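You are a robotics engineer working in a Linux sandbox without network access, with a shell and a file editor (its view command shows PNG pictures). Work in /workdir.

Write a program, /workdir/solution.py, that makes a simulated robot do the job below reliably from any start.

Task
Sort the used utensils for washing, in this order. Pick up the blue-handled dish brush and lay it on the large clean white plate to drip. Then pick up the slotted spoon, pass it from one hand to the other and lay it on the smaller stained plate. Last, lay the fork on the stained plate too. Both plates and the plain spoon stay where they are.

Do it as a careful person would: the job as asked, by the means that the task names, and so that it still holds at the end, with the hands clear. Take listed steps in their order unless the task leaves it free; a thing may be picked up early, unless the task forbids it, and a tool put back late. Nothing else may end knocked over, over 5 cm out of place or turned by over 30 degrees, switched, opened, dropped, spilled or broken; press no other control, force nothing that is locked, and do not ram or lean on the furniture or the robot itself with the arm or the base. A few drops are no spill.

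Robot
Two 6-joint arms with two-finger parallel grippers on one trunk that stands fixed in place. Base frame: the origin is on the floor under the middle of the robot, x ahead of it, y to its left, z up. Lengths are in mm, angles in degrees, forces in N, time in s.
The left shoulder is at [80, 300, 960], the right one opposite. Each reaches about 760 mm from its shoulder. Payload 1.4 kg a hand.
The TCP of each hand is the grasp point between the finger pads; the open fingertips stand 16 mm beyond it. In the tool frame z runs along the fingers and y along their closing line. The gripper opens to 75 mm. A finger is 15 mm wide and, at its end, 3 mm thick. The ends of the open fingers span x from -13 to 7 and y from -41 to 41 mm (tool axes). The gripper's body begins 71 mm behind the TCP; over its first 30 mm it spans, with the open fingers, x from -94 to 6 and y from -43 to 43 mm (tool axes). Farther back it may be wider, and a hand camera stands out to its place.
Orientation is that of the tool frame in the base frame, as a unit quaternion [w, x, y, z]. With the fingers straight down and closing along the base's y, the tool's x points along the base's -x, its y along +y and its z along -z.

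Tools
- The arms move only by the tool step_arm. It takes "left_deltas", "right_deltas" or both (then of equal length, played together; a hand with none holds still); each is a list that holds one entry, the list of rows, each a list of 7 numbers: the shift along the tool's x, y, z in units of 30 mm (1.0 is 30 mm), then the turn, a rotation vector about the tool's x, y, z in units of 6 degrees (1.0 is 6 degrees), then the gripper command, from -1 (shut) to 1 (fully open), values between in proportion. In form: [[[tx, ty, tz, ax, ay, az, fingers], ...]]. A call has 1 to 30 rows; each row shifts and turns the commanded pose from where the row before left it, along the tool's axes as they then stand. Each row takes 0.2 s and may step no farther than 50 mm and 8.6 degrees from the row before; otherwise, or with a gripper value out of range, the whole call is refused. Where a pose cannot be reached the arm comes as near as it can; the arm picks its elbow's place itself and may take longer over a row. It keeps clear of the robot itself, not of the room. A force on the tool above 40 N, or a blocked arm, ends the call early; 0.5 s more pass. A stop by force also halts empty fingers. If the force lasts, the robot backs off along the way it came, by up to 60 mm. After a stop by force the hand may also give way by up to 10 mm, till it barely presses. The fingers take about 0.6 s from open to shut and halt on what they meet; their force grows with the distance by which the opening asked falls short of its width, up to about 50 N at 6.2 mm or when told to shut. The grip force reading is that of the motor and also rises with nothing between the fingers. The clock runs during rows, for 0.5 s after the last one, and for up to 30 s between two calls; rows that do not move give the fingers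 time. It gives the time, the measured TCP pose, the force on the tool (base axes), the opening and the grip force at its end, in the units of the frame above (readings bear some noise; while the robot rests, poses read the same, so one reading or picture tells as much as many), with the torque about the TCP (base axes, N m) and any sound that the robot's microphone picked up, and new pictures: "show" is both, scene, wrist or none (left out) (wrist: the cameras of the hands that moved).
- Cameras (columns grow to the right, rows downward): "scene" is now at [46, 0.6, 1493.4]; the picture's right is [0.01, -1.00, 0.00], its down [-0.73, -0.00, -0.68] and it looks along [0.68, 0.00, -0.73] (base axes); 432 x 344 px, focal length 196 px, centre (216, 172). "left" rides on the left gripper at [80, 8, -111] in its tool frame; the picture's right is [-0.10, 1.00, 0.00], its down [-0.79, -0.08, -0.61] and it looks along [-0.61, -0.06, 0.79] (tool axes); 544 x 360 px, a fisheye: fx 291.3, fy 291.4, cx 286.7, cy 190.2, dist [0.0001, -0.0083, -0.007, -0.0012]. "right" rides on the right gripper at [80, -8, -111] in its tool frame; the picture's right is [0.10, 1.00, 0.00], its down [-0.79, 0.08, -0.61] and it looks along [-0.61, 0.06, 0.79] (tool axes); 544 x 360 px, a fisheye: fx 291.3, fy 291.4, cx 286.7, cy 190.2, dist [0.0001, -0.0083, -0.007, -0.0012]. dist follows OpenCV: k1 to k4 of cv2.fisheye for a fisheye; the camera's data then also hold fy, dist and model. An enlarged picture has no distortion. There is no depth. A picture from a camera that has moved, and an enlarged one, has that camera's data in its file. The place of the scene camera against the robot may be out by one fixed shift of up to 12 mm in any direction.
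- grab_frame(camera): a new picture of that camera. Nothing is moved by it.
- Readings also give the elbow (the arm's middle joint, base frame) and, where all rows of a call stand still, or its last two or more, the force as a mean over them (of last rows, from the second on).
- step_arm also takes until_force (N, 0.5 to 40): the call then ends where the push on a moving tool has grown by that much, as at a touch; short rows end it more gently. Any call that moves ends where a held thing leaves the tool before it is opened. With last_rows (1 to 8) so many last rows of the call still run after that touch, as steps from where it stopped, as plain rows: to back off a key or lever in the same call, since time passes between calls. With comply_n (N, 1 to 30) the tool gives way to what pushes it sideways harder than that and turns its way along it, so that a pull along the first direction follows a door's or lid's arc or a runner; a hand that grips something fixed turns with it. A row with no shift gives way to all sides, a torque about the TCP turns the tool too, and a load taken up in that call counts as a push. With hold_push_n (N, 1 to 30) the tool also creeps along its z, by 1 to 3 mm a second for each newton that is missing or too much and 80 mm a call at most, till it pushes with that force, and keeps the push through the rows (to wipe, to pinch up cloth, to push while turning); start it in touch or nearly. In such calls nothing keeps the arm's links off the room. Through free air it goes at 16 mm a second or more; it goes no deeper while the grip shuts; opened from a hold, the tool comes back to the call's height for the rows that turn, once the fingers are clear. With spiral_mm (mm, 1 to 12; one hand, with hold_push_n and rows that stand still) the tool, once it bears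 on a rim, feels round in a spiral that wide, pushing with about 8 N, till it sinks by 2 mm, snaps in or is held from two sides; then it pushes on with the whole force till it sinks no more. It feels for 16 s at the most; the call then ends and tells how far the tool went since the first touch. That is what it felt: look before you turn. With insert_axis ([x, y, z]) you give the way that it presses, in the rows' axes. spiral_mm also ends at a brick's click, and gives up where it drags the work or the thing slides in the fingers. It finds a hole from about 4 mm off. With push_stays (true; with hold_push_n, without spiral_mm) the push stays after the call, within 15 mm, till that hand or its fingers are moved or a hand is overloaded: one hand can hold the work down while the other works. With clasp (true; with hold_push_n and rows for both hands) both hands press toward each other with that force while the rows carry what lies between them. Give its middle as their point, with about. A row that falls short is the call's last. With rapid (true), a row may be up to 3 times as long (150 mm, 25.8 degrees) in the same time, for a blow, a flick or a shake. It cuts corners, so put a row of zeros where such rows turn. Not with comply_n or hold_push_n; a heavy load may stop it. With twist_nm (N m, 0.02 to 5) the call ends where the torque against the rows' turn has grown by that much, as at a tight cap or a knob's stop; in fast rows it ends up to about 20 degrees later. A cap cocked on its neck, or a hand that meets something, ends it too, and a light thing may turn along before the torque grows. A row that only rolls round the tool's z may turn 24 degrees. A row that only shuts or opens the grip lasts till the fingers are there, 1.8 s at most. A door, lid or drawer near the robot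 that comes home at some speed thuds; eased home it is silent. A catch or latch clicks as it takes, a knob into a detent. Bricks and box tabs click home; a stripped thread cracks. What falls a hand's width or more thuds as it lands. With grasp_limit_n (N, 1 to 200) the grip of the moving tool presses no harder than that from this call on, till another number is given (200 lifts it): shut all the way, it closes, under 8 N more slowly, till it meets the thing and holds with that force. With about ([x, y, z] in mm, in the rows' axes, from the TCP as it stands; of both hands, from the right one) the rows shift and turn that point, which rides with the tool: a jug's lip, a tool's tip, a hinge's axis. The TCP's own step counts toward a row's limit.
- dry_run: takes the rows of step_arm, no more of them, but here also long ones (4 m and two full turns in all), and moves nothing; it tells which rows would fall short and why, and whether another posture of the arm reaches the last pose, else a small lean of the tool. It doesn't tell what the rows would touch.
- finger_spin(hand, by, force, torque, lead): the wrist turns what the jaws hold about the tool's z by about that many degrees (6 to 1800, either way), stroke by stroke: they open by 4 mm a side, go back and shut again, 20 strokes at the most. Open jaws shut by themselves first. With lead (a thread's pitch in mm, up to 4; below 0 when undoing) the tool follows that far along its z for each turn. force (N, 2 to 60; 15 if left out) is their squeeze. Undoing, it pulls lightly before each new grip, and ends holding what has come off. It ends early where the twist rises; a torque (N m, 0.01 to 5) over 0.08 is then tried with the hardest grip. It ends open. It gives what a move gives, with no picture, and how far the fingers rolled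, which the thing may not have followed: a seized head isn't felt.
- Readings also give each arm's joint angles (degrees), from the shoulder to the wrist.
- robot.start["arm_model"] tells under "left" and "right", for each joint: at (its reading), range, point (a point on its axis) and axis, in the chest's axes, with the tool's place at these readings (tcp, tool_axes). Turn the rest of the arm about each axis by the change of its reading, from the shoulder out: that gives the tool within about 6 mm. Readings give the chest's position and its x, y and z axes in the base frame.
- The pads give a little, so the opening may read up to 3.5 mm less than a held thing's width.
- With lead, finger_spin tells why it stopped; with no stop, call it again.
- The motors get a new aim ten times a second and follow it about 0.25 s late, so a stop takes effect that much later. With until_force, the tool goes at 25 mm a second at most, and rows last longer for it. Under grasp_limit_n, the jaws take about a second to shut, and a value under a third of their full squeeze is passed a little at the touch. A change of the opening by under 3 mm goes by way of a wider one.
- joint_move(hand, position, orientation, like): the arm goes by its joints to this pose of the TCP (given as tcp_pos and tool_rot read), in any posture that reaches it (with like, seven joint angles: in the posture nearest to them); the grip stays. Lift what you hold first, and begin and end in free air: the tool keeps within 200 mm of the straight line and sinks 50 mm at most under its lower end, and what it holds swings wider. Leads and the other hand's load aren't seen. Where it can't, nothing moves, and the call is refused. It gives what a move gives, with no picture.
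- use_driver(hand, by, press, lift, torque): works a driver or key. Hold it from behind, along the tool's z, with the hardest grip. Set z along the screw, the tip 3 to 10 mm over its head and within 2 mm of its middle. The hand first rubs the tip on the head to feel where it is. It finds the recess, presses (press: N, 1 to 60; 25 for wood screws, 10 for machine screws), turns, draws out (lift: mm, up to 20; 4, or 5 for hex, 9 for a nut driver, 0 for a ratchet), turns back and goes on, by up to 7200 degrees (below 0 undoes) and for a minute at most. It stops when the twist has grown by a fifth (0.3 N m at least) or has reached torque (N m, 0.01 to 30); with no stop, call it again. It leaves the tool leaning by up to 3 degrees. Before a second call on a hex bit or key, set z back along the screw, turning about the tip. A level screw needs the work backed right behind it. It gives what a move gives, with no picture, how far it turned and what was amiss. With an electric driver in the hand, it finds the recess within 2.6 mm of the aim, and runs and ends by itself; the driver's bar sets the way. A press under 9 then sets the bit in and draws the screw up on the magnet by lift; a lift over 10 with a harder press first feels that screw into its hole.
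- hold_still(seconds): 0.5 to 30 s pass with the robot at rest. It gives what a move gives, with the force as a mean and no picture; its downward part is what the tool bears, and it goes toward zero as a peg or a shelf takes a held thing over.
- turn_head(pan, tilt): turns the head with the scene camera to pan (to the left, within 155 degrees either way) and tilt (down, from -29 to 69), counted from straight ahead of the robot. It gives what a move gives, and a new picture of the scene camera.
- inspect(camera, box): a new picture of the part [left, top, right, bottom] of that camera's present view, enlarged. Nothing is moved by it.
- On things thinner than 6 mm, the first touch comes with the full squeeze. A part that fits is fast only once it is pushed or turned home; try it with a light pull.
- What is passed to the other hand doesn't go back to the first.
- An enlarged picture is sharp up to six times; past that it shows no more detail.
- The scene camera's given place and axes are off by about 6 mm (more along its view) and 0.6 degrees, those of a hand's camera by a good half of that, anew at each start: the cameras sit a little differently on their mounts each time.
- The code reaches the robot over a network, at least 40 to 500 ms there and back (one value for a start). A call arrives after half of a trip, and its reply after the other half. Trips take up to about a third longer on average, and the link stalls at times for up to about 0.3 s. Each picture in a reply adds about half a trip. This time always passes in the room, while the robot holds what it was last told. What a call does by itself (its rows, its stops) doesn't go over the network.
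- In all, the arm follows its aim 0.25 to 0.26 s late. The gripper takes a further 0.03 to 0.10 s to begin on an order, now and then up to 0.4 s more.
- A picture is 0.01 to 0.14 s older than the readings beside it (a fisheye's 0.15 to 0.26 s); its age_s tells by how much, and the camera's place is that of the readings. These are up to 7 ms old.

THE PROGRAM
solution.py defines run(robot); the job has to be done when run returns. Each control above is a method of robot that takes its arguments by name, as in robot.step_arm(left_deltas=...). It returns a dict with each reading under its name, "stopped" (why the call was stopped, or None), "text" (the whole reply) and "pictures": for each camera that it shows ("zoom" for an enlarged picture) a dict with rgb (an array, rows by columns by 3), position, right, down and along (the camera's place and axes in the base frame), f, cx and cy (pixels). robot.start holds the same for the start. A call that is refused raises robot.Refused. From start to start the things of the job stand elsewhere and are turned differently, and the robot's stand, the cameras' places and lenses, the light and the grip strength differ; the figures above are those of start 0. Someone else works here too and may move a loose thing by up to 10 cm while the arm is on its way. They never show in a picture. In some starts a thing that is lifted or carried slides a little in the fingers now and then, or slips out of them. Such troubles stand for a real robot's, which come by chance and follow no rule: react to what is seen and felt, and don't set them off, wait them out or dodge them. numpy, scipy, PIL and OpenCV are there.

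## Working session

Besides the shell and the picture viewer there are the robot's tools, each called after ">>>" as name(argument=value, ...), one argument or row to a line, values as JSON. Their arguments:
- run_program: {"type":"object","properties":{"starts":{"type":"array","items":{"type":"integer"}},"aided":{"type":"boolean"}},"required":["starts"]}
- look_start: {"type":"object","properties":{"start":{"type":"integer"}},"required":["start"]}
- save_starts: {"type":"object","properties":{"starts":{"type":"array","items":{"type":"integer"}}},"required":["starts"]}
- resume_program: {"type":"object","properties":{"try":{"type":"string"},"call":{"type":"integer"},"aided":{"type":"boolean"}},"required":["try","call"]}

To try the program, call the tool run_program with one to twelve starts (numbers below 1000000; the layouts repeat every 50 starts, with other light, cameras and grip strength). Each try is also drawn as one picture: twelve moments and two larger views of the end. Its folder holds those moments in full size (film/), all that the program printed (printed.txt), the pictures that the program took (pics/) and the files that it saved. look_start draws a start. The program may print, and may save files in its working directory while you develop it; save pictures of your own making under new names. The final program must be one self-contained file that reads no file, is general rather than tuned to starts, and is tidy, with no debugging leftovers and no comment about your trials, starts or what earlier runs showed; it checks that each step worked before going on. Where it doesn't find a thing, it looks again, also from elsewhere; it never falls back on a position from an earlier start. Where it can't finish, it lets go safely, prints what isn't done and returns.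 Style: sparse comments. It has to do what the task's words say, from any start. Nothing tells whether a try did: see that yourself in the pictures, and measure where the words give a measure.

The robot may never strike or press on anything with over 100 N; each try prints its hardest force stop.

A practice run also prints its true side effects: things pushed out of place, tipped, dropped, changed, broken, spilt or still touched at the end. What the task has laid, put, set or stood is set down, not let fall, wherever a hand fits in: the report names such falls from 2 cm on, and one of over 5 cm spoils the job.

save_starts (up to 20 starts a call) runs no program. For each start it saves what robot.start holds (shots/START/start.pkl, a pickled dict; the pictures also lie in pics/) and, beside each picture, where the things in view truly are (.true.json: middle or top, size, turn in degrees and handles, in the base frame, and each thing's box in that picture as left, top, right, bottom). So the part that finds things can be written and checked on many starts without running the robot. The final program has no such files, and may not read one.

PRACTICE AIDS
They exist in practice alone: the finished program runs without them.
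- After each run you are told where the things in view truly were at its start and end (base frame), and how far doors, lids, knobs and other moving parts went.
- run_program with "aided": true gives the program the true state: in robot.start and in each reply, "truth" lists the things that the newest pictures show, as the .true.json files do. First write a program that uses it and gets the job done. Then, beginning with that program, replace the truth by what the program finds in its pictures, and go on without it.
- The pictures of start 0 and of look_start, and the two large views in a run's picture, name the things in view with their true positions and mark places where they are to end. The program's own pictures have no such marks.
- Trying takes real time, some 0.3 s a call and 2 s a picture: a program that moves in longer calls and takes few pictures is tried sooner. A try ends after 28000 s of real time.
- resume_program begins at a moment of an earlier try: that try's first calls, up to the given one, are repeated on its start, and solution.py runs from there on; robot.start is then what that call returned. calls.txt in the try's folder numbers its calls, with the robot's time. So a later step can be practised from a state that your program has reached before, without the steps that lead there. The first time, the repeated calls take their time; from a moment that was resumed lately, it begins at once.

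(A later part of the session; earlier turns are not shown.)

```bash
cd /workdir; ls; ls src dev runs; cat src/a_geom.py
```

```text
dev
pics
runs
shots
solution.py
src
start0
dev:
base.py
build.sh
fing.py
fit0.py
fit1.py
fit2.py
k0.py
kin.py
m0.png
m12.png
m24.png
m36.png
mont.py
mount.py
obs.pkl
ov.py
shape0.py
shape1.py
t_survey.py
tab.py
tail_common.py
v.png
v1.png
v_0left.png
v_0right.png
v_1left.png
v_1right.png
v_2left.png
v_2right.png
views0.pkl

runs:
002_start1
004_start0
005_start0
005_start1
005_start2
006_start0
007_start0
007_start1
007_start3

src:
a_geom.py
b_vision.py
c_robot.py
d_world.py
"""Sorts the used utensils: the brush onto the clean plate, then the slotted spoon (passed
from the right hand to the left) and the fork onto the stained plate.

Lengths are in mm, angles in degrees, poses are 4 x 4 matrices in the base frame.
"""
from dataclasses import dataclass
from functools import cached_property
from itertools import product

import cv2
import numpy as np
from scipy.spatial.transform import Rotation

SIDES = ("left", "right")
SIGN = {"left": -1, "right": 1}


# ---------------------------------------------------------------- geometry

def turn(axis, angle):
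    a = np.radians(angle)
    i, j = {"x": (1, 2), "y": (2, 0), "z": (0, 1)}[axis]
    T = np.broadcast_to(np.eye(4), np.shape(a) + (4, 4)).copy()
    T[..., i, i] = T[..., j, j] = np.cos(a)
    T[..., j, i] = np.sin(a)
    T[..., i, j] = -np.sin(a)
    return T


def shift(x=0.0, y=0.0, z=0.0):
    xyz = np.stack(np.broadcast_arrays(x, y, z), -1)
    T = np.broadcast_to(np.eye(4), xyz.shape[:-1] + (4, 4)).copy()
    T[..., :3, 3] = xyz
    return T


def nudge(rotvec, offset):
    T = shift(*offset)
    T[:3, :3] = Rotation.from_rotvec(rotvec, degrees=True).as_matrix()
    return T


def inverse(T):
    return np.linalg.inv(T)


def apply(T, points):
    return points @ np.swapaxes(T[..., :3, :3], -1, -2) + T[..., None, :3, 3]


def rotvec(T):
    return Rotation.from_matrix(T[..., :3, :3]).as_rotvec(degrees=True)


def heading(T):
    return np.degrees(np.arctan2(T[..., 1, 0], T[..., 0, 0]))


def norm(v):
    return np.linalg.norm(v, axis=-1)


def grid(*axes):
    return np.stack(np.meshgrid(*axes, indexing="ij"), -1).reshape(-1, len(axes)).astype(float)


def pointing(yaw, lean, bank=0.0):
    """Fingers down, their tips leaning toward the direction yaw, banked about it."""
    return turn("z", yaw) @ turn("x", bank) @ turn("y", 180 - lean)


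# ---------------------------------------------------------------- the arms

JOINT_LOW = np.array([-148, -88, 30, -88, 2, -118])
JOINT_HIGH = np.array([173, 118, 175, 88, 178, 118])
WRIST_TO_TCP = np.array([44, 0, 166.3])
UPPER_ARM, FOREARM, ELBOW_BEND = 264, np.hypot(245, 60), np.degrees(np.arctan2(60, 245))
FINGERTIP = np.array([4.0, 0.0, 16.0])


def shoulder(side):
    return np.array([60, -300 * SIGN[side], 960.0])


def links(side, q):
    s, q = SIGN[side], np.moveaxis(q, -1, 0)
    base = shift(*shoulder(side)) @ turn("z", s * q[0]) @ shift(20)
    elbow = base @ turn("y", q[1]) @ shift(z=UPPER_ARM)
    pitch = elbow @ turn("y", q[2] - 90) @ shift(245, 0, 60)
    wrist = pitch @ turn("y", q[3]) @ shift(74)
    tool = wrist @ turn("z", s * (90 - q[4])) @ turn("x", s * q[5]) @ turn("y", 90)
    return base, elbow, pitch, wrist, tool @ shift(*WRIST_TO_TCP)


def forward(side, q):
    return links(side, q)[-1]


def joints(side, T):
    """Inverse kinematics; a pose beyond reach gives the stretched arm."""
    s = SIGN[side]
    w = T[..., :3, 3] - T[..., :3, :3] @ WRIST_TO_TCP - shoulder(side)
    azimuth = np.degrees(np.arctan2(w[..., 1], w[..., 0]))
    M = turn("z", -azimuth) @ T @ turn("y", -90)
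    yaw = np.degrees(np.arcsin(np.clip(M[..., 1, 0], -1, 1)))
    pitch = np.degrees(np.arctan2(-M[..., 2, 0], M[..., 0, 0]))
    M = turn("z", -yaw) @ turn("y", -pitch) @ M
    roll = np.degrees(np.arctan2(M[..., 2, 1], M[..., 1, 1]))
    r = norm(w[..., :2]) - 20 - 74 * np.cos(np.radians(pitch))
    z = w[..., 2] + 74 * np.sin(np.radians(pitch))
    cosine = (r * r + z * z - UPPER_ARM ** 2 - FOREARM ** 2) / (2 * UPPER_ARM * FOREARM)
    bend = np.arccos(np.clip(cosine, -1, 1))
    lift = np.degrees(np.arctan2(r, z)
                      - np.arctan2(FOREARM * np.sin(bend), UPPER_ARM + FOREARM * np.cos(bend)))
    elbow = np.degrees(bend) + ELBOW_BEND
    return np.stack([s * azimuth, lift, elbow, pitch - lift - elbow + 90, 90 - s * yaw, s * roll], -1)


def joint_margin(q):
    return np.minimum(q - JOINT_LOW, JOINT_HIGH - q).min(-1)


def hand_points(opening):
    """Points on the outside of the fingers, the gripper's body and the camera (tool frame)."""
    finger = np.array([[6, 0, 16], [6, 3, 15], [-3.5, 3, 14], [6, 5, 3], [-11, 5, 3],
                       [6, 8, -12], [-19, 8, -15], [6, 18, -37], [-40, 10, -42], [6, 30, -62],
                       [-90, 10, -62]]) + [0, opening / 2, 0]
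    body = grid([-94, 6], [-43, 43], [-71, -101])
    camera = grid([64, 96], [-22, 22], [-127, -95])
    return np.vstack([finger, finger * [1, -1, 1], body, camera])


# ---------------------------------------------------------------- the things

@dataclass
class Plate:
    name: str
    radius: float
    rim_height: float
    profile: tuple

    def height(self, r):
        return np.interp(r, *self.profile, right=0)


class Utensil:
    """A chain of elliptic sections along x, as it lies on a flat surface.

    Each section: station, height of its middle, half width, half thickness, and how far
    the thing reaches below that middle.
    """

    def __init__(self, name, sections, balance, blue=False):
        self.name, self.balance, self.blue = name, balance, blue
        self.sections = np.array(sections, float)
        self.ends = self.sections[[0, -1], 0]

    def at(self, s):
        return [np.interp(s, self.sections[:, 0], column) for column in self.sections.T[1:]]

    def stations(self, count):
        s = np.linspace(*self.ends, 400)
        arc = np.r_[0, np.cumsum(np.hypot(np.diff(s), np.diff(self.at(s)[1])))]
        return np.interp(np.linspace(0, arc[-1], count), arc, s)

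    def spine(self, s):
        return np.stack([s, np.zeros_like(s), self.at(s)[0]], -1)

    @cached_property
    def hull(self):
        s = self.stations(25)
        _, w, t, below = self.at(s)
        o = np.zeros_like(s)
        offsets = ([o, w, o], [o, -w, o], [o, o, t], [o, o, -below])
        return np.vstack([self.spine(s) + np.transpose(d) for d in offsets])

    def outline(self, eyes, count):
        """The closed silhouette as seen from each of the eyes (own frame)."""
        s = self.stations(count)
        z, w, t, _ = self.at(s)
        across, up = (eyes[:, 2:] - z.mean()) * w, -eyes[:, 1:2] * t
        scale = np.hypot(across, up) + 1e-9
        side = np.stack([0 * across, w * across / scale, t * up / scale], -1)
        spine = self.spine(s)
        return np.concatenate([spine + side, (spine - side)[:, -2:0:-1]], 1)


CLEAN_PLATE = Plate("large plate", 134, 24, ([0, 70, 88, 134], [7, 7, 17, 25]))
STAINED_PLATE = Plate("stained plate", 99.3, 19, ([0, 50, 75, 100], [7, 7, 12, 20]))
PLATES = (CLEAN_PLATE, STAINED_PLATE)

BRUSH = Utensil("dish brush", [
    (-125, 8, 0, 0, 0), (-123, 8, 6, 4, 4), (-115, 8, 10, 7, 7), (-80, 11, 11.5, 8, 8),
    (-40, 16, 11, 8.5, 8.5), (0, 24, 8.5, 7.5, 7.5), (40, 31, 7, 6.5, 6.5),
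    (70, 33, 7.5, 6, 6), (82, 32, 9, 6, 8), (88, 31, 15, 6, 28), (103, 29, 20, 6, 29),
    (118, 27, 14, 5, 27), (125, 26, 0, 0, 20)], balance=10, blue=True)
SPOON = Utensil("slotted spoon", [
    (-94, 2, 0, 0, 0), (-92, 2, 4.5, 1.5, 1.5), (-85, 2, 8.5, 2, 2), (-75, 2.5, 11, 2, 2),
    (-62, 3, 8, 2, 2), (-40, 4, 7.5, 2, 2), (-10, 6, 5.5, 2, 2), (16, 7.5, 3.6, 2, 2),
    (35, 5.5, 5.5, 1.5, 2), (39, 6, 13.5, 1, 4), (48, 8, 20.5, 1, 8), (63, 11, 24, 1, 10),
    (78, 14, 20.5, 1, 8), (88, 16, 13, 1, 5), (93, 17, 5, 1, 2), (94, 17, 0, 0, 0)], balance=5)
FORK = Utensil("fork", [
    (-85, 2, 0, 0, 0), (-83, 2, 4, 1.5, 1.5), (-75, 3, 6.5, 2, 2), (-55, 6, 6, 2, 2),
    (-20, 11, 3.6, 2, 2), (5, 14, 2.4, 2, 2), (18, 13, 2.4, 2, 2), (27, 10, 3.5, 2, 2),
    (35, 6, 10, 1.5, 1.5), (48, 3, 11.5, 1.2, 3), (62, 6, 11, 1, 1), (75, 12, 10, 1, 1),
    (85, 18.5, 8.5, .7, .7), (85.5, 19, 0, 0, 0)], balance=0)
```

```bash
cd /workdir; cat src/b_vision.py
```

```text
# ---------------------------------------------------------------- pictures

def project(lens, points):
    """Pixels of points given in the camera's own axes."""
    x, y, z = np.moveaxis(points, -1, 0)
    if lens.get("model") == "fisheye":
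        r = np.hypot(x, y) + 1e-9
        angle = np.minimum(np.arctan2(r, z), 1.4)
        scale = angle * np.polyval([*lens["dist"][::-1], 1], angle ** 2) / r
    else:
        scale = 1 / np.maximum(z, 1)
    return np.stack([lens["cx"] + lens["f"] * scale * x, lens["cy"] + lens["f"] * scale * y], -1)


def outward(loop):
    """Unit normals of closed pixel loops."""
    along = np.roll(loop, -1, -2) - np.roll(loop, 1, -2)
    normal = np.stack([along[..., 1], -along[..., 0]], -1) / (norm(along)[..., None] + 1e-9)
    sense = np.sign(((loop - loop.mean(-2, keepdims=True)) * normal).sum((-1, -2), keepdims=True))
    return normal * sense


class View:
    """A picture, the pose of its camera and a mask of what the robot hides in it."""

    BINS = 12

    def __init__(self, camera, picture, pose):
        self.camera, self.lens, self.pose = camera, picture, pose
        self.rgb = picture["rgb"].astype(np.float32)
        self.size = np.array(self.rgb.shape[1::-1])
        self.hidden = np.zeros(self.rgb.shape[:2], np.uint8)
        self._edges = {}

    def pixels(self, points):
        return project(self.lens, apply(inverse(self.pose), points))

    def scale(self, point):
        return self.lens["f"] / norm(point - self.pose[:3, 3])

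    def hide(self, points):
        local = apply(inverse(self.pose), points)
        local = local[local[:, 2] > 20]
        if len(local) > 2:
            corners = np.clip(project(self.lens, local), -5000, 5000).astype(np.int32)
            cv2.fillConvexPoly(self.hidden, cv2.convexHull(corners), 1)

    def lookup(self, uv):
        """Row, column and visibility of pixel positions."""
        rounded = np.rint(uv).astype(int)
        inside = np.clip(rounded, 2, self.size - 3)
        u, v = inside[..., 0], inside[..., 1]
        return v, u, (inside == rounded).all(-1) & (self.hidden[v, u] == 0)

    @cached_property
    def china(self):
        """Brightness in which the warm white of the plates stands out from the steel."""
        return cv2.GaussianBlur(self.rgb @ np.float32([1.5, 0.5, -1]), (0, 0), 0.8)

    def edges(self, blue, slack):
        """Edge strength (0 to 1) for each direction, spread over slack pixels."""
        if (blue, slack) in self._edges:
            return self._edges[blue, slack]
        if slack:
            disc = cv2.getStructuringElement(cv2.MORPH_ELLIPSE, (2 * slack + 1,) * 2)
            maps = np.array([cv2.GaussianBlur(cv2.dilate(m, disc), (0, 0), 0.5 * slack)
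                             for m in self.edges(blue, 0)])
        else:
            if blue:
                share = (self.rgb[..., 2] - self.rgb[..., 0]) / (self.rgb[..., 2] + 25)
                image = 150 * np.clip(share - np.median(share) - 0.06, 0, 0.25)
            else:
                image = self.rgb.mean(-1)
            image = cv2.GaussianBlur(image, (0, 0), 0.7)
            gx, gy = (cv2.Sobel(image, cv2.CV_32F, d, 1 - d) / 8 for d in (1, 0))
            power = gx * gx + gy * gy
            direction = np.arctan2(gy, gx)
            strength = power / (power + (4 if blue else 8) ** 2)
            maps = np.array([strength * np.cos(direction - np.float32(k * np.pi / self.BINS)) ** 8
                             for k in range(self.BINS)])
        self._edges[blue, slack] = maps
        return maps

    def support(self, loops, blue, slack, band):
        """For each point of the pixel loops: how well an outer edge runs there, and if it shows."""
        normal = outward(loops)
        angle = np.arctan2(normal[..., 1], normal[..., 0])
        k = np.rint(angle * self.BINS / np.pi).astype(int) % self.BINS
        v, u, seen = self.lookup(loops)
        value = self.edges(blue, slack)[k, v, u]
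        v, u, _ = self.lookup(loops + normal * band)
        return value - 0.6 * self.edges(blue, 0)[k, v, u], seen

    def step_edges(self, image, uv, normal, reach):
        """Where the image falls most steeply along each normal, and by how much."""
        steps = np.arange(-reach - 1.5, reach + 1.6, 0.5)
        line = (uv[:, None] + steps[:, None] * normal[:, None]).astype(np.float32)
        values = cv2.remap(image, line[..., 0], line[..., 1], cv2.INTER_LINEAR)
        fall = values[:, :-4] - values[:, 4:]
        rows, k = np.arange(len(uv)), fall[:, 1:-1].argmax(1) + 1
        a, b, c = (fall[rows, k + d] for d in (-1, 0, 1))
        offset = steps[k + 2] + 0.25 * np.clip((a - c) / (a - 2 * b + c - 1e-6), -1, 1)
        peak = (b >= a) & (b >= c) & self.lookup(line)[2].all(1)
        return uv + offset[:, None] * normal, b * peak, values


UNSEEN = 0.3


def match(thing, poses, views, slack, count=40):
    """Mean edge support of the thing's silhouette at each pose; slack is in mm."""
    total = weight = 0
    for view in views:
        to_camera = inverse(view.pose) @ poses
        eyes = -np.einsum("hji,hj->hi", to_camera[:, :3, :3], to_camera[:, :3, 3])
        loops = project(view.lens, apply(to_camera, thing.outline(eyes, count)))
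        scale = view.scale(np.median(poses[:, :3, 3], 0))
        value, seen = view.support(loops, thing.blue, max(1, round(slack * scale)),
                                   (4 + slack) * scale + 1)
        total = total + (value * seen).sum(1) + 0.3 * UNSEEN * (~seen).sum(1)
        weight = weight + seen.sum(1) + 0.3 * (~seen).sum(1)
    return total / weight


def climb(score, seeds, spread, slacks=(4, 2.5, 1.5, 0.8)):
    """Coarse-to-fine random search from the seeds; gives the best parameters and score."""
    rng = np.random.default_rng(0)
    values = np.concatenate([score(part, slacks[0], 20)
                             for part in np.array_split(seeds, len(seeds) // 8000 + 1)])
    best = seeds[np.argsort(-values)[:60]]
    for slack, keep in zip(slacks, (60, 24, 8, 4)):
        best = best[:keep]
        for _ in range(3):
            steps = rng.normal(size=(len(best), 24, len(spread))) * spread * slack / slacks[0]
            steps[:, 0] = 0
            trials = best[:, None] + steps
            values = score(trials.reshape(-1, len(spread)), slack, 40).reshape(len(best), -1)
            best, values = trials[np.arange(len(best)), values.argmax(1)], values.max(1)
        best = best[np.argsort(-values)]
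    return best[0], values.max()


# ---------------------------------------------------------------- self-calibration

MOUNT = {"left": nudge([-28.45, -31.36, 91.76], [80, 7.9, -111]),
         "right": nudge([-30.57, -27.71, 81.11], [80, -7.9, -111])}
USUAL_JOINTS = np.array([10, 30, 70, 60, 90, 0])
FINGER_OUTLINE = np.array([[-13, 0, -1], [-11, 0, 4], [-7, 0, 9.5], [-3.5, 0, 14], [1, 0, 15],
                           [6, 0.3, 15.7], [6, 1.6, 16.1], [6, 2.8, 15], [6, 3.9, 10],
                           [6, 5.1, 4], [6, 6.3, -2], [6, 7.5, -8], [6, 8.3, -12]])


class Calibration:
    """A Kalman filter over the errors of the joints and cameras, the counter's height and the
    plates, fed with the plates' rims and the fingertips as the cameras see them."""

    def __init__(self):
        blocks = {"scene": [0.7] * 3 + [8] * 3, "counter": [15]}
        for plate in PLATES:
            blocks[plate.name] = [10, 10, 0.6, 0.6]
        for side in SIDES:
            blocks[side, "offset"] = [1.2, 2.2, 2.2, 2.2, 2.2, 2.2]
            blocks[side, "slope"] = [0.5] * 6
            blocks[side, "play"] = [0.15, 0.2, 0.2, 0.3, 0.3, 0.3]
            blocks[side, "mount"] = [0.4] * 3 + [3] * 3
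        ends = np.cumsum([len(b) for b in blocks.values()])
        self.index = {key: np.arange(end - len(blocks[key]), end) for key, end in zip(blocks, ends)}
        self.sigma = np.concatenate(list(blocks.values()))
        self.x, self.P = np.zeros(ends[-1]), np.diag(self.sigma ** 2.0)
        self.x[self.index["counter"]] = 870
        self.last_joints = {}
        for side in SIDES:
            usual = forward(side, USUAL_JOINTS)
            self.update(lambda x: (self.hand(side, usual, x) - usual)[:3, 3] / 8)

    @property
    def counter(self):
        return self.x[self.index["counter"][0]]

    def centre(self, plate):
        return self.x[self.index[plate.name][:2]]

    def reset(self, plate, centre):
        i = self.index[plate.name]
        self.x[i] = [*centre, 0, 0]
        self.P[i], self.P[:, i] = 0, 0
        self.P[i, i] = self.sigma[i] ** 2

    def joint_error(self, side, q, x=None):
        x = self.x if x is None else x
        offset, slope, play = (x[self.index[side, k]] for k in ("offset", "slope", "play"))
        return offset + slope * (q - USUAL_JOINTS) / 30 + play

    def hand(self, side, reading, x=None):
        """Where the hand truly is at that reading."""
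        q = joints(side, reading)
        return forward(side, q + self.joint_error(side, q, x))

    def aim(self, side, pose):
        """The joint readings at which the hand is truly at that pose."""
        q = joints(side, pose)
        return q - self.joint_error(side, q - self.joint_error(side, q))

    def mount(self, side, x=None):
        error = (self.x if x is None else x)[self.index[side, "mount"]]
        return MOUNT[side] @ nudge(error[:3], error[3:])

    def camera(self, camera, reading, x=None):
        """The true camera pose, from the pose read for the head's camera or for the hand."""
        if camera in SIDES:
            return self.hand(camera, reading, x) @ self.mount(camera, x)
        error = (self.x if x is None else x)[self.index["scene"]]
        return reading @ nudge(error[:3], error[3:])

    def rim(self, plate, x=None):
        x = self.x if x is None else x
        cx, cy, a, b = x[self.index[plate.name]]
        angle = np.linspace(0, 2 * np.pi, 72, endpoint=False)
        r = plate.radius + a * np.cos(2 * angle) + b * np.sin(2 * angle)
        z = x[self.index["counter"]] + plate.rim_height + 0 * r
        return np.c_[cx + r * np.cos(angle), cy + r * np.sin(angle), z]

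    def moved(self, side, reading):
        """Lets the joints' play change with the way that the arm has gone."""
        q = joints(side, reading)
        way = norm(q - self.last_joints.get(side, q))
        self.last_joints[side] = q
        i, kept = self.index[side, "play"], 0.3 + 0.7 * np.exp(-way / 3)
        kept *= np.exp(-way / 40)
        self.x[i] *= kept
        self.P[i] *= kept
        self.P[:, i] *= kept
        self.P[i, i] += (1 - kept ** 2) * self.sigma[i] ** 2

    def solve(self, residual, x, robust=np.inf):
        """One robust Gauss-Newton step from x; gives the new state and its covariance."""
        r = residual(x)
        J = np.array([residual(x + d) - r for d in np.eye(len(x)) * 1e-3]).T * 1e3
        information, step = np.linalg.inv(self.P), np.zeros(len(x))
        for _ in range(6):
            weighted = J.T / (1 + ((r + J @ step) / robust) ** 2)
            P = np.linalg.inv(information + weighted @ J)
            step = P @ (information @ (self.x - x) - weighted @ r)
        return x + step, P

    def update(self, residual):
        self.x, self.P = self.solve(residual, self.x)

    def plausible(self, x):
        return (x - self.x) @ np.linalg.solve(self.P, x - self.x) < 45

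    def fit_edges(self, view, image, curves, normals, least_fall, noise, reaches):
        """Fits the pixel curves(x) to the image's edges; true if enough of them were found."""
        uv, x = curves(self.x), self.x
        normal = normals(uv)
        shifts = grid(*[np.arange(-reaches[0], reaches[0] + 1, 1.5)] * 2)
        spots = (uv + shifts[:, None]).astype(np.float32)
        inner, outer = (cv2.remap(image, p[..., 0], p[..., 1], cv2.INTER_LINEAR)
                        for p in (spots + np.float32(d * normal) for d in (-2.5, 2.5)))
        votes = np.clip((inner - outer) / (3 * least_fall), -0.5, 1) * view.lookup(spots)[2]
        uv = uv + shifts[np.argmax(votes.sum(1) * (1 - 0.15 * norm(shifts) / reaches[0]))]
        for reach in reaches[1:]:
            normal = normals(uv)
            found, fall, _ = view.step_edges(image, uv, normal, reach)
            good = fall > least_fall
            if good.sum() < 14:
                return False
            x, P = self.solve(lambda y: ((curves(y) - found) * normal).sum(1)[good] / noise, x,
                              robust=0.4 * reach / noise)
            uv = curves(x)
        close = good & (abs(((uv - found) * normal).sum(1)) < 1.2)
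        if close.sum() < max(14, 0.45 * view.lookup(uv)[2].sum()) or not self.plausible(x):
            return False
        self.x, self.P = x, P
        return True

    def see_rims(self, view, reading, plates, doubt):
        def curves(x):
            rims = np.vstack([self.rim(plate, x) for plate in plates])
            return project(view.lens, apply(inverse(self.camera(view.camera, reading, x)), rims))

        def normals(uv):
            return outward(uv.reshape(len(plates), -1, 2)).reshape(-1, 2)

        found = self.fit_edges(view, view.china, curves, normals, 5, 1.2, (doubt, 8, 6, 4, 3, 2))
        view.pose = self.camera(view.camera, reading)
        return found

    def see_fingers(self, view, opening):
        finger = FINGER_OUTLINE + [0, opening / 2, 0]
        outline = np.vstack([finger, finger * [1, -1, 1]])

        def curves(x):
            return project(view.lens, apply(inverse(self.mount(view.camera, x)), outline))[used]

        whole = project(view.lens, apply(inverse(self.mount(view.camera)), outline))
        used = np.tile(np.r_[False, [True] * (len(finger) - 2), False], 2)
        normal = outward(whole.reshape(2, -1, 2)).reshape(-1, 2)[used]
        darkness = -cv2.GaussianBlur(np.minimum(view.rgb.mean(-1), 130), (0, 0), 1)
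        return self.fit_edges(view, darkness, curves, lambda uv: normal, 15, 1.5, (42, 6, 4, 3))
```

```bash
cd /workdir; cat src/c_robot.py src/d_world.py; cat dev/build.sh dev/tail_common.py dev/t_survey.py dev/mont.py
```

```text
# ---------------------------------------------------------------- moving and looking

class Setback(Exception):
    """A step did not work out; the thing has to be looked for again."""


PARKED = np.array([-65, 0, 85, 80, 90, 0.0])
BALL = grid([-1, 0, 1], [-1, 0, 1], [-1, 0, 1])
BALL = BALL / np.maximum(norm(BALL), 1)[:, None]


class Body:
    """The robot, with moves and pictures in calibrated coordinates."""

    def __init__(self, robot):
        self.robot, self.state = robot, robot.start
        self.calibration = Calibration()
        self.command = {side: self.reading(side) for side in SIDES}
        self.opening = {side: 75.0 for side in SIDES}
        self.lens = dict(robot.start["pictures"])

    def reading(self, side):
        w, x, y, z = self.state[side + "_tool_rot"]
        T = shift(*self.state[side + "_tcp_pos"])
        T[:3, :3] = Rotation.from_quat([x, y, z, w]).as_matrix()
        return T

    def hand(self, side):
        return self.calibration.hand(side, self.reading(side))

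    def width(self, side):
        return self.state[side + "_width"]

    def margin(self, side, poses):
        return joint_margin(self.calibration.aim(side, poses))

    def play(self, paths, rest=2):
        """Plays the commanded poses of one or both hands, then rests for some rows."""
        count = max(len(path) for path in paths.values()) + rest
        poses = {side: np.array([self.command[side], *path, *[path[-1]] * (count - len(path))])
                 for side, path in paths.items()}
        for first in range(0, count, 30):
            arguments = {}
            for side, path in poses.items():
                part = path[first:first + 31]
                steps = inverse(part[:-1]) @ part[1:]
                fingers = np.full(len(steps), np.clip(self.opening[side] / 37.5 - 1, -1, 1))
                rows = np.c_[steps[:, :3, 3] / 30, rotvec(steps) / 6, fingers]
                arguments[side + "_deltas"] = [rows.tolist()]
                self.command[side] = part[-1]
            self.state = self.robot.step_arm(**arguments)
            for side in poses:
                self.calibration.moved(side, self.reading(side))
                if self.state["stopped"] or side + " hand out of reach" in self.state["text"]:
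                    self.command[side] = self.reading(side)
            if self.state["stopped"]:
                raise Setback(self.state["stopped"])

    def route(self, side, goal, pace, straight=False):
        """Commanded poses from here to the goal joints, never sinking below the straight line."""
        start, end = self.command[side], forward(side, goal)
        q = joints(side, start)
        for count in range(1, 200):
            part = np.linspace(0, 1, count + 1)[:, None]
            path = forward(side, q + part * (goal - q))
            path[0] = start
            line = path.copy()
            line[:, :3, 3] = start[:3, 3] + part * (end - start)[:3, 3]
            if not straight:
                line[:, :2, 3] = path[:, :2, 3]
                line[:, 2, 3] = np.maximum(line[:, 2, 3], path[:, 2, 3])
            if straight or (joint_margin(joints(side, line[1:])) > 0).all():
                path = line
            steps = inverse(path[:-1]) @ path[1:]
            if norm(steps[:, :3, 3]).max() <= pace and norm(rotvec(steps)).max() <= 7:
                break
        return path[1:]

    def move(self, pace=30, straight=False, **goals):
        self.play({side: self.route(side, self.calibration.aim(side, goal), pace, straight)
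                   for side, goal in goals.items()})

    def push(self, side, offset, pace=10, rest=2):
        """Shifts the commanded pose by an offset in the base frame."""
        count = int(norm(offset) / pace) + 1
        parts = np.outer(offset, np.arange(1, count + 1) / count)
        self.play({side: shift(*parts) @ self.command[side]}, rest)

    def settle(self, side, goal, tolerance=1.5):
        """Works against the joints' friction till the hand is at the goal."""
        for _ in range(4):
            error = (goal - self.hand(side))[:3, 3]
            if norm(error) < tolerance:
                return
            self.push(side, error * min(1, 12 / norm(error)), rest=1)

    def fingers(self, side, opening):
        self.opening[side] = opening
        self.play({side: [self.command[side]]}, rest=4)

    def rise(self, side, height, pace=15):
        """Lifts the hand to that height, drawing it in where the reach demands it."""
        here = self.command[side]
        if here[2, 3] > height - 3:
            return
        inward = shoulder(side)[:2] - here[:2, 3]
        back = np.arange(0, 90, 3.0)
        goals = shift(*np.outer(inward / norm(inward), back), height - here[2, 3]) @ here
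        margin = joint_margin(joints(side, goals))
        goal = goals[np.argmax(np.minimum(margin, 0.5) - 1e-3 * back)]
        self.push(side, (goal - here)[:3, 3], pace, rest=0)

    def park(self, *sides):
        for side in sides:
            self.rise(side, self.calibration.counter + 85)
        self.play({side: self.route(side, PARKED, 40) for side in sides})

    def turn_head(self, pan, tilt):
        self.state = self.robot.turn_head(pan=pan, tilt=tilt)
        self.lens["scene"] = self.state["pictures"]["scene"]

    def camera_reading(self, camera):
        if camera in SIDES:
            return self.reading(camera)
        lens = self.lens["scene"]
        T = shift(*lens["position"])
        T[:3, :3] = np.c_[lens["right"], lens["down"], lens["along"]]
        return T

    def view(self, camera, picture):
        view = View(camera, picture, self.calibration.camera(camera, self.camera_reading(camera)))
        for side in SIDES:
            hand, half = self.hand(side), self.width(side) / 2
            pad = 3 * BALL
            for sign in (1, -1):
                finger = hand_points(2 * half)[:11]
                for part in (finger[:7], finger[5:]):
                    points = np.vstack([part, part * [1, 0, 1] + [0, half, 0]]) * [1, sign, 1]
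                    view.hide(apply(hand, (points[:, None] + pad).reshape(-1, 3)))
            view.hide(apply(hand, grid([-98, 10], [-50, 50], [-60, -101])))
            if side != camera:
                chain = [T[:3, 3] for T in links(side, joints(side, hand))[:4]]
                chain.append(apply(hand, np.array([[-44, 0, -90]]))[0])
                stalk = apply(hand, np.array([[-44, 0, -111], [80, 0, -111]]))
                for a, b, radius in zip([*chain[:-1], stalk[0]], [*chain[1:], stalk[1]],
                                        (55, 55, 65, 42, 22)):
                    view.hide(np.vstack([a + radius * BALL, b + radius * BALL]))
        return view

    def frame(self, camera):
        return self.view(camera, self.robot.grab_frame(camera=camera)["pictures"][camera])

    def close_up(self, camera, points, border=0.12):
        """An enlarged view of the points, or None where the camera doesn't face them."""
        lens = self.lens[camera]
        size = np.array(lens["rgb"].shape[1::-1])
        pose = self.calibration.camera(camera, self.camera_reading(camera))
        uv = project(lens, apply(inverse(pose), points))
        extra = border * np.ptp(uv, axis=0).max() + 2
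        low, high = np.clip(uv.min(0) - extra, 0, size), np.clip(uv.max(0) + extra, 0, size)
        if (high - low).min() < 12:
            return None
        box = [int(b) for b in (*low, *high)]
        return self.view(camera, self.robot.inspect(camera=camera, box=box)["pictures"]["zoom"])


# ---------------------------------------------------------------- what lies where

WORK_X = (290, 770)
STRIPS = ((-640, -200), (-380, 60), (-140, 300), (170, 610))
FOUND = 0.5


class World:
    def __init__(self, body):
        self.body, self.calibration = body, body.calibration
        self.poses = {}

    def ground(self, xy):
        height = np.zeros(xy.shape[:-1])
        for plate in PLATES:
            height = np.maximum(height, plate.height(norm(xy - self.calibration.centre(plate))))
        return self.calibration.counter + height

    def resting(self, thing, places, roll=0.0):
        """Poses of the thing at rest on the counter or the plates, for rows of x, y and yaw."""
        flat = shift(places[:, 0], places[:, 1]) @ turn("z", places[:, 2])
        rolled = turn("x", roll)
        hull = apply(rolled, thing.hull)
        gap = (self.ground(apply(flat, hull)[..., :2]) - hull[:, 2]).astype(np.float32)
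        arm = np.float32(hull[:, 0] - thing.balance)
        low, high = np.full(len(gap), -0.3, np.float32), np.full(len(gap), 0.3, np.float32)
        for _ in range(8):
            slope = (low + high) / 2
            lifted = gap - slope[:, None] * arm
            ahead = arm[lifted.argmax(1)] > 0
            low, high = np.where(ahead, slope, low), np.where(ahead, high, slope)
        z = lifted.max(1) - slope * thing.balance
        return shift(z=z) @ flat @ turn("y", -np.degrees(np.arctan(slope))) @ rolled

    def region(self, x_range, y_range):
        return grid(x_range, y_range, [self.calibration.counter + 10])

    def find_plate(self, plate):
        """Searches the whole work area for a rim of the plate's size."""
        view = self.body.close_up("scene", self.region(WORK_X, (STRIPS[0][0], STRIPS[-1][1])), 0)
        rim = self.calibration.rim(plate) - [*self.calibration.centre(plate), 0]
        centres = grid(np.arange(*WORK_X, 4), np.arange(-600, 500, 4), [0])
        loops = view.pixels(centres[:, None] + rim[::2])
        normal = outward(loops)
        (v, u, seen), (v2, u2, _) = (view.lookup(loops + d * normal) for d in (-2, 2))
        votes = (np.clip((view.china[v, u] - view.china[v2, u2]) / 20, -1, 1) * seen).mean(1)
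        for _ in range(3):
            centre = centres[votes.argmax()]
            self.calibration.reset(plate, centre[:2])
            if self.see_plate(plate):
                return
            votes[norm(centres - centre) < 25] = -1
        raise Setback(f"the {plate.name} is not to be seen")

    def see_plate(self, plate):
        view = self.body.close_up("scene", self.calibration.rim(plate))
        return view is not None and self.calibration.see_rims(
            view, self.body.camera_reading("scene"), [plate], 12)

    def orient(self, side, doubt=12):
        """Corrects the arm's calibration by the rims that its camera sees."""
        view = self.body.frame(side)
        plates = [plate for plate in PLATES
                  if view.lookup(view.pixels(self.calibration.rim(plate)))[2].sum() > 14]
        return bool(plates) and self.calibration.see_rims(view, self.body.reading(side), plates, doubt)

    def fit(self, thing, views, seeds, roll):
        def score(places, slack, count):
            return match(thing, self.resting(thing, places, roll), views, slack, count)

        place, value = climb(score, seeds, np.array([3, 3, 2.5]))
        return value, self.resting(thing, place[None], roll)[0]

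    def search(self, thing, view, y_range, roll):
        spots = grid(np.arange(*WORK_X, 6), np.arange(*y_range, 6))
        v, u, seen = view.lookup(view.pixels(np.c_[spots, self.ground(spots) + thing.at(0)[0]]))
        spots = spots[seen & (view.edges(thing.blue, 3).max(0)[v, u] > 0.45)]
        if not len(spots):
            return 0.0, None
        yaws = np.arange(0, 360, 6.0)
        seeds = np.c_[np.repeat(spots, len(yaws), 0), np.tile(yaws, len(spots))]
        return self.fit(thing, [view], seeds, roll)
cat src/[a-z]_*.py > solution.py
if [ -n "$1" ]; then cat dev/tail_common.py dev/$1.py >> solution.py; fi
python3 -c "import ast;ast.parse(open('solution.py').read())"


# ======== development harness ========
import pickle, time
np.set_printoptions(precision=1, suppress=True, linewidth=170)
class Recorder:
    def __init__(self, robot):
        self._r = robot; self.start = robot.start; self.Refused = robot.Refused; self.calls = []
    def __getattr__(self, name):
        def call(**k):
            r = getattr(self._r, name)(**k)
            self.calls.append((name, k, r))
            for l in r['text'].split('\n'):
                if any(w in l for w in ('out of reach', 'stopped', 'sound', 'heard', 'clear of', 'short')): print('   !', len(self.calls), l[:230])
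            return r
        return call
    def dump(self):
        if not hasattr(self._r, 'replay'): pickle.dump((self.start, self.calls), open('rec.pkl', 'wb'))
def run(robot):
    rec=Recorder(robot)
    try: main(rec)
    finally: rec.dump()
def main(robot):
    b=Body(robot);w=World(b);c=b.calibration
    b.park('left','right');b.turn_head(0,50)
    for p in PLATES: w.find_plate(p);print(p.name,c.centre(p),c.counter)
    for s in STRIPS: b.close_up('scene',w.region(WORK_X,s),0)
    T={t['name']:t for t in robot.calls[-1][2]['truth']+robot.start['truth']}
    for n,th in (('dish brush',BRUSH),('slotted spoon',SPOON),('fork',FORK)):
        t=T[n];b.close_up('scene',apply(shift(*t['centre'][:2],868)@turn('z',t['yaw']),th.hull),.25)
    for k,(yaw,lean,back,z) in enumerate(((0,20,30,135),(45,25,50,110),(-40,20,20,110),(80,35,-40,130))):
        goals={}
        for side,plate in (('left',STAINED_PLATE),('right',CLEAN_PLATE)):
            yy=yaw*SIGN[side];cen=c.centre(plate)
            o=grid(np.arange(-200,101,10),np.arange(-150,151,10),np.arange(0,36,5))
            G=shift(cen[0]+o[:,0],cen[1]+o[:,1],c.counter+z)@pointing(yy,o[:,2])
            uv=project(b.lens[side],apply(inverse(G@MOUNT[side]),np.array([[*cen,c.counter+20]])))[:,0]
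            cost=norm(uv-[286,105])+abs(o[:,2]-lean)+1e3*(b.margin(side,G)<4)+1e3*(G[:,1,3]*SIGN[side]>-130)
            goals[side]=G[cost.argmin()]
        b.move(**goals)
        for side in SIDES:
            if k==0:
                v=b.close_up(side,apply(b.hand(side),grid([-14,8],[-48,48],[-12,16])));v.hidden[:]=0
                print(side,'fingers',c.see_fingers(v,b.width(side)),c.x[c.index[side,'mount']])
            h0=b.hand(side);ok=w.orient(side,45 if k==0 else 15)
            print(k,side,ok,goals[side][:3,3],'jump',(b.hand(side)-h0)[:3,3],rotvec(b.hand(side)@inverse(h0)),'counter %.1f'%c.counter)
    print('plates',c.centre(CLEAN_PLATE)-T['dinner plate']['centre'][:2],c.centre(STAINED_PLATE)-T['used plate']['centre'][:2],c.x[c.index['large plate']][2:],c.x[c.index['stained plate']][2:])
import sys,cv2,numpy as np
def mont(files,out,cols=3,scale=1.0,label=True):
    ims=[cv2.imread(f) if isinstance(f,str) else f for f in files]
    ims=[cv2.resize(i,None,fx=scale,fy=scale,interpolation=cv2.INTER_AREA if scale<1 else cv2.INTER_CUBIC) for i in ims]
    H=max(i.shape[0] for i in ims);W=max(i.shape[1] for i in ims)
    rows=-(-len(ims)//cols)
    M=np.zeros((rows*H,cols*W,3),np.uint8)
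    for k,i in enumerate(ims):
        if label and isinstance(files[k],str): cv2.putText(i,files[k].split('/')[-1][:-4],(3,12),0,.4,(0,255,255),1)
        M[k//cols*H:k//cols*H+i.shape[0],k%cols*W:k%cols*W+i.shape[1]]=i
    cv2.imwrite(out,M)
if __name__=='__main__':
    mont(sys.argv[4:],sys.argv[1],int(sys.argv[2]),float(sys.argv[3]))
```

View /workdir/start0/pics/000_scene.png

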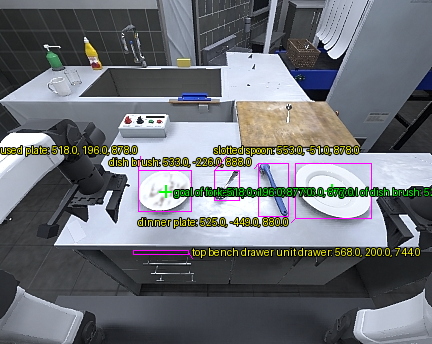

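```bash
cd /workdir; ls runs/007_start0 runs/007_start0/pics; cat runs/007_start0/printed.txt; python3 -c "
import json;print(json.dumps(json.load(open('shots/0/pics/000_scene.true.json')))[:2500])"
```

```text
runs/007_start0:
calls.txt
film
film.png
pics
printed.txt
solution.py

runs/007_start0/pics:
000_left.json
000_left.png
000_right.json
000_right.png
000_scene.json
000_scene.png
002_scene.json
002_scene.png
003_zoom.json
003_zoom.png
004_zoom.json
004_zoom.png
005_zoom.json
005_zoom.png
006_zoom.json
006_zoom.png
007_zoom.json
007_zoom.png
008_zoom.json
008_zoom.png
009_zoom.json
009_zoom.png
011_zoom.json
011_zoom.png
012_zoom.json
012_zoom.png
013_zoom.json
013_zoom.png
014_zoom.json
014_zoom.png
017_zoom.json
017_zoom.png
018_left.json
018_left.png
019_zoom.json
019_zoom.png
020_right.json
020_right.png
023_left.json
023_left.png
024_right.json
024_right.png
027_left.json
027_left.png
028_right.json
028_right.png
031_left.json
031_left.png
032_right.json
032_right.png
large plate [ 526.2 -442.5] 871.7710726260391
stained plate [518.7 200.3] 874.046499306316
left fingers True [-0.   0.   0.  -0.2 -0.9  0.3]
0 left True [ 468.7  200.3 1009. ] jump [3.1 2.5 7.2] [ 0.8 -1.9  0.2] counter 868.9
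right fingers True [ 0.1  0.1  0.   1.8 -3.7  2.4]
0 right True [ 476.  -441.7 1009. ] jump [ 0.2  5.6 -1.5] [1.  0.2 0.7] counter 869.3
1 left True [488.5 228.  979.3] jump [ 1.4 -1.3  1.3] [ 0.8 -1.2 -0.1] counter 872.8
1 right True [ 485.4 -484.6  979.3] jump [0.1 1.6 0.2] [ 0.7 -0.2  0.3] counter 872.4
2 left True [502.5 179.1 982.4] jump [ 1.8  0.5 -2.8] [ 0.4 -0.1  0.9] counter 873.1
2 right True [ 506.1 -422.2  982.4] jump [-0.8 -0.8 -0.1] [ 0.2  0.1 -0.1] counter 873.1
3 left True [ 474.6  258.1 1003.1] jump [ 0.7  1.  -0.5] [-0.3  0.2  0.4] counter 872.6
3 right True [ 406.2 -423.5 1003.1] jump [ 0.8  0.3 -0.1] [0.4 0.3 0.7] counter 872.3
plates [0.6 2.7] [ 6.3 -0.3] [-0.3 -0.4] [ 0.1 -0.2]
{"time_s": 0.0, "things": [{"name": "dish brush", "centre": [533.0, -226.0, 888.0], "size": [250.0, 50.0, 39.0], "yaw": 11.0, "tilt": 0, "foot_top_z": [868.0, 907.0], "handles": [[469.0, -239.0, 881.0]], "box": [258, 163, 288, 216]}, {"name": "dinner plate", "centre": [525.0, -449.0, 880.0], "size": [270.0, 266.0, 25.0], "yaw": -10.0, "tilt": 0, "foot_top_z": [868.0, 893.0], "box": [295, 163, 371, 218]}, {"name": "slotted spoon", "centre": [553.0, -51.0, 878.0], "size": [188.0, 48.0, 20.0], "yaw": 151.0, "tilt": 0, "foot_top_z": [867.0, 889.0], "box": [214, 170, 239, 200]}, {"name": "used plate", "centre": [518.0, 196.0, 878.0], "size": [200.0, 197.0, 20.0], "yaw": -2.0, "tilt": 0, "foot_top_z": [868.0, 888.0], "box": [138, 170, 191, 211]}, {"name": "fork", "centre": [562.0, 431.0, 878.0], "size": [171.0, 23.0, 20.0], "yaw": 78.0, "tilt": 0, "foot_top_z": [868.0, 888.0]}, {"name": "top bench drawer unit drawer", "centre": [568.0, 200.0, 744.0], "handles": [[322.0, 200.0, 761.0]], "moves": "slides", "axis": [-1.0, 0.0, 0.0], "now": 0.0, "shut_open": [0.0, 475.0], "box": [133,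 250, 188, 254]}]}
```

```bash
cd /workdir; find / -name "rec.pkl" 2>/dev/null | head; ls -la runs/* | head -60; cat runs/007_start0/calls.txt | cut -c1-200 | head -40; cat runs/007_start0/pics/005_zoom.json
```

```text
runs/002_start1:
total 12
drwxr-xr-x  3 agent agent 4096 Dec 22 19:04 .
drwxr-xr-x 11 agent agent 4096 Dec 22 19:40 ..
drwxr-xr-x  2 agent agent 4096 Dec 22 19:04 pics

runs/004_start0:
total 1256
drwxr-xr-x  4 agent agent    4096 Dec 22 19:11 .
drwxr-xr-x 11 agent agent    4096 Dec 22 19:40 ..
-rw-r--r--  1 agent agent     759 Jan  1  1970 calls.txt
drwxr-xr-x  2 agent agent    4096 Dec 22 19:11 film
-rw-r--r--  1 agent agent 1252992 Jan  1  1970 film.png
drwxr-xr-x  2 agent agent    4096 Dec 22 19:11 pics
-rw-r--r--  1 agent agent    8114 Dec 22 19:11 printed.txt
-rw-r--r--  1 agent agent    2110 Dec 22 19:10 solution.py

runs/005_start0:
total 12384
drwxr-xr-x  4 agent agent     4096 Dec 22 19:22 .
drwxr-xr-x 11 agent agent     4096 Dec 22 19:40 ..
-rw-r--r--  1 agent agent      792 Jan  1  1970 calls.txt
drwxr-xr-x  2 agent agent     4096 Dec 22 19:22 film
-rw-r--r--  1 agent agent  1388662 Jan  1  1970 film.png
-rw-r--r--  1 agent agent 11254797 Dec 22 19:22 log.pkl
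drwxr-xr-x  2 agent agent     4096 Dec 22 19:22 pics
-rw-r--r--  1 agent agent     2029 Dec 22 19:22 printed.txt
-rw-r--r--  1 agent agent     6415 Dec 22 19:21 solution.py

runs/005_start1:
total 12264
drwxr-xr-x  4 agent agent     4096 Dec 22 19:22 .
drwxr-xr-x 11 agent agent     4096 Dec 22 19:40 ..
-rw-r--r--  1 agent agent      788 Jan  1  1970 calls.txt
drwxr-xr-x  2 agent agent     4096 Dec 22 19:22 film
-rw-r--r--  1 agent agent  1267432 Jan  1  1970 film.png
-rw-r--r--  1 agent agent 11254797 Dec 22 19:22 log.pkl
drwxr-xr-x  2 agent agent     4096 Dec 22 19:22 pics
-rw-r--r--  1 agent agent     2033 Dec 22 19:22 printed.txt
-rw-r--r--  1 agent agent     6415 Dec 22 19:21 solution.py

runs/005_start2:
total 12324
drwxr-xr-x  4 agent agent     4096 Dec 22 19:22 .
drwxr-xr-x 11 agent agent     4096 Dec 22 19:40 ..
-rw-r--r--  1 agent agent      790 Jan  1  1970 calls.txt
drwxr-xr-x  2 agent agent     4096 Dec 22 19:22 film
-rw-r--r--  1 agent agent  1329576 Jan  1  1970 film.png
-rw-r--r--  1 agent agent 11254797 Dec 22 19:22 log.pkl
drwxr-xr-x  2 agent agent     4096 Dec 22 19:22 pics
-rw-r--r--  1 agent agent     2016 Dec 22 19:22 printed.txt
-rw-r--r--  1 agent agent     6415 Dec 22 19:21 solution.py

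runs/006_start0:
total 20760
drwxr-xr-x  4 agent agent     4096 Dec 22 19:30 .
drwxr-xr-x 11 agent agent     4096 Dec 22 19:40 ..
-rw-r--r--  1 agent agent     2121 Jan  1  1970 calls.txt
drwxr-xr-x  2 agent agent     4096 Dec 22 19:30 film
-rw-r--r--  1 agent agent  1362424 Jan  1  1970 film.png
1 3.2 s step_arm
2 4.7 s turn_head
3 5.3 s inspect
4 6.3 s inspect
5 7.0 s inspect
6 7.9 s inspect
7 8.6 s inspect
8 9.2 s inspect
9 9.9 s inspect
10 10.5 s inspect
11 11.2 s inspect
12 11.8 s inspect
13 12.5 s inspect
14 18.0 s step_arm
15 18.5 s inspect
16 19.1 s grab_frame
17 20.0 s inspect
18 20.7 s grab_frame
19 23.9 s step_arm
20 24.3 s grab_frame
21 25.1 s grab_frame
22 29.6 s step_arm
23 30.1 s grab_frame
24 30.9 s grab_frame
25 36.4 s step_arm
26 36.9 s grab_frame
27 37.6 s grab_frame
{"position": [42.5, -0.1, 1488.4], "right": [-0.0012, -1.0, 0.0], "down": [-0.7666, 0.0009, -0.6421], "along": [0.6421, -0.0007, -0.7666], "f": 213.1, "cx": 211.7, "cy": 157.9, "age_s": 0.019}
```

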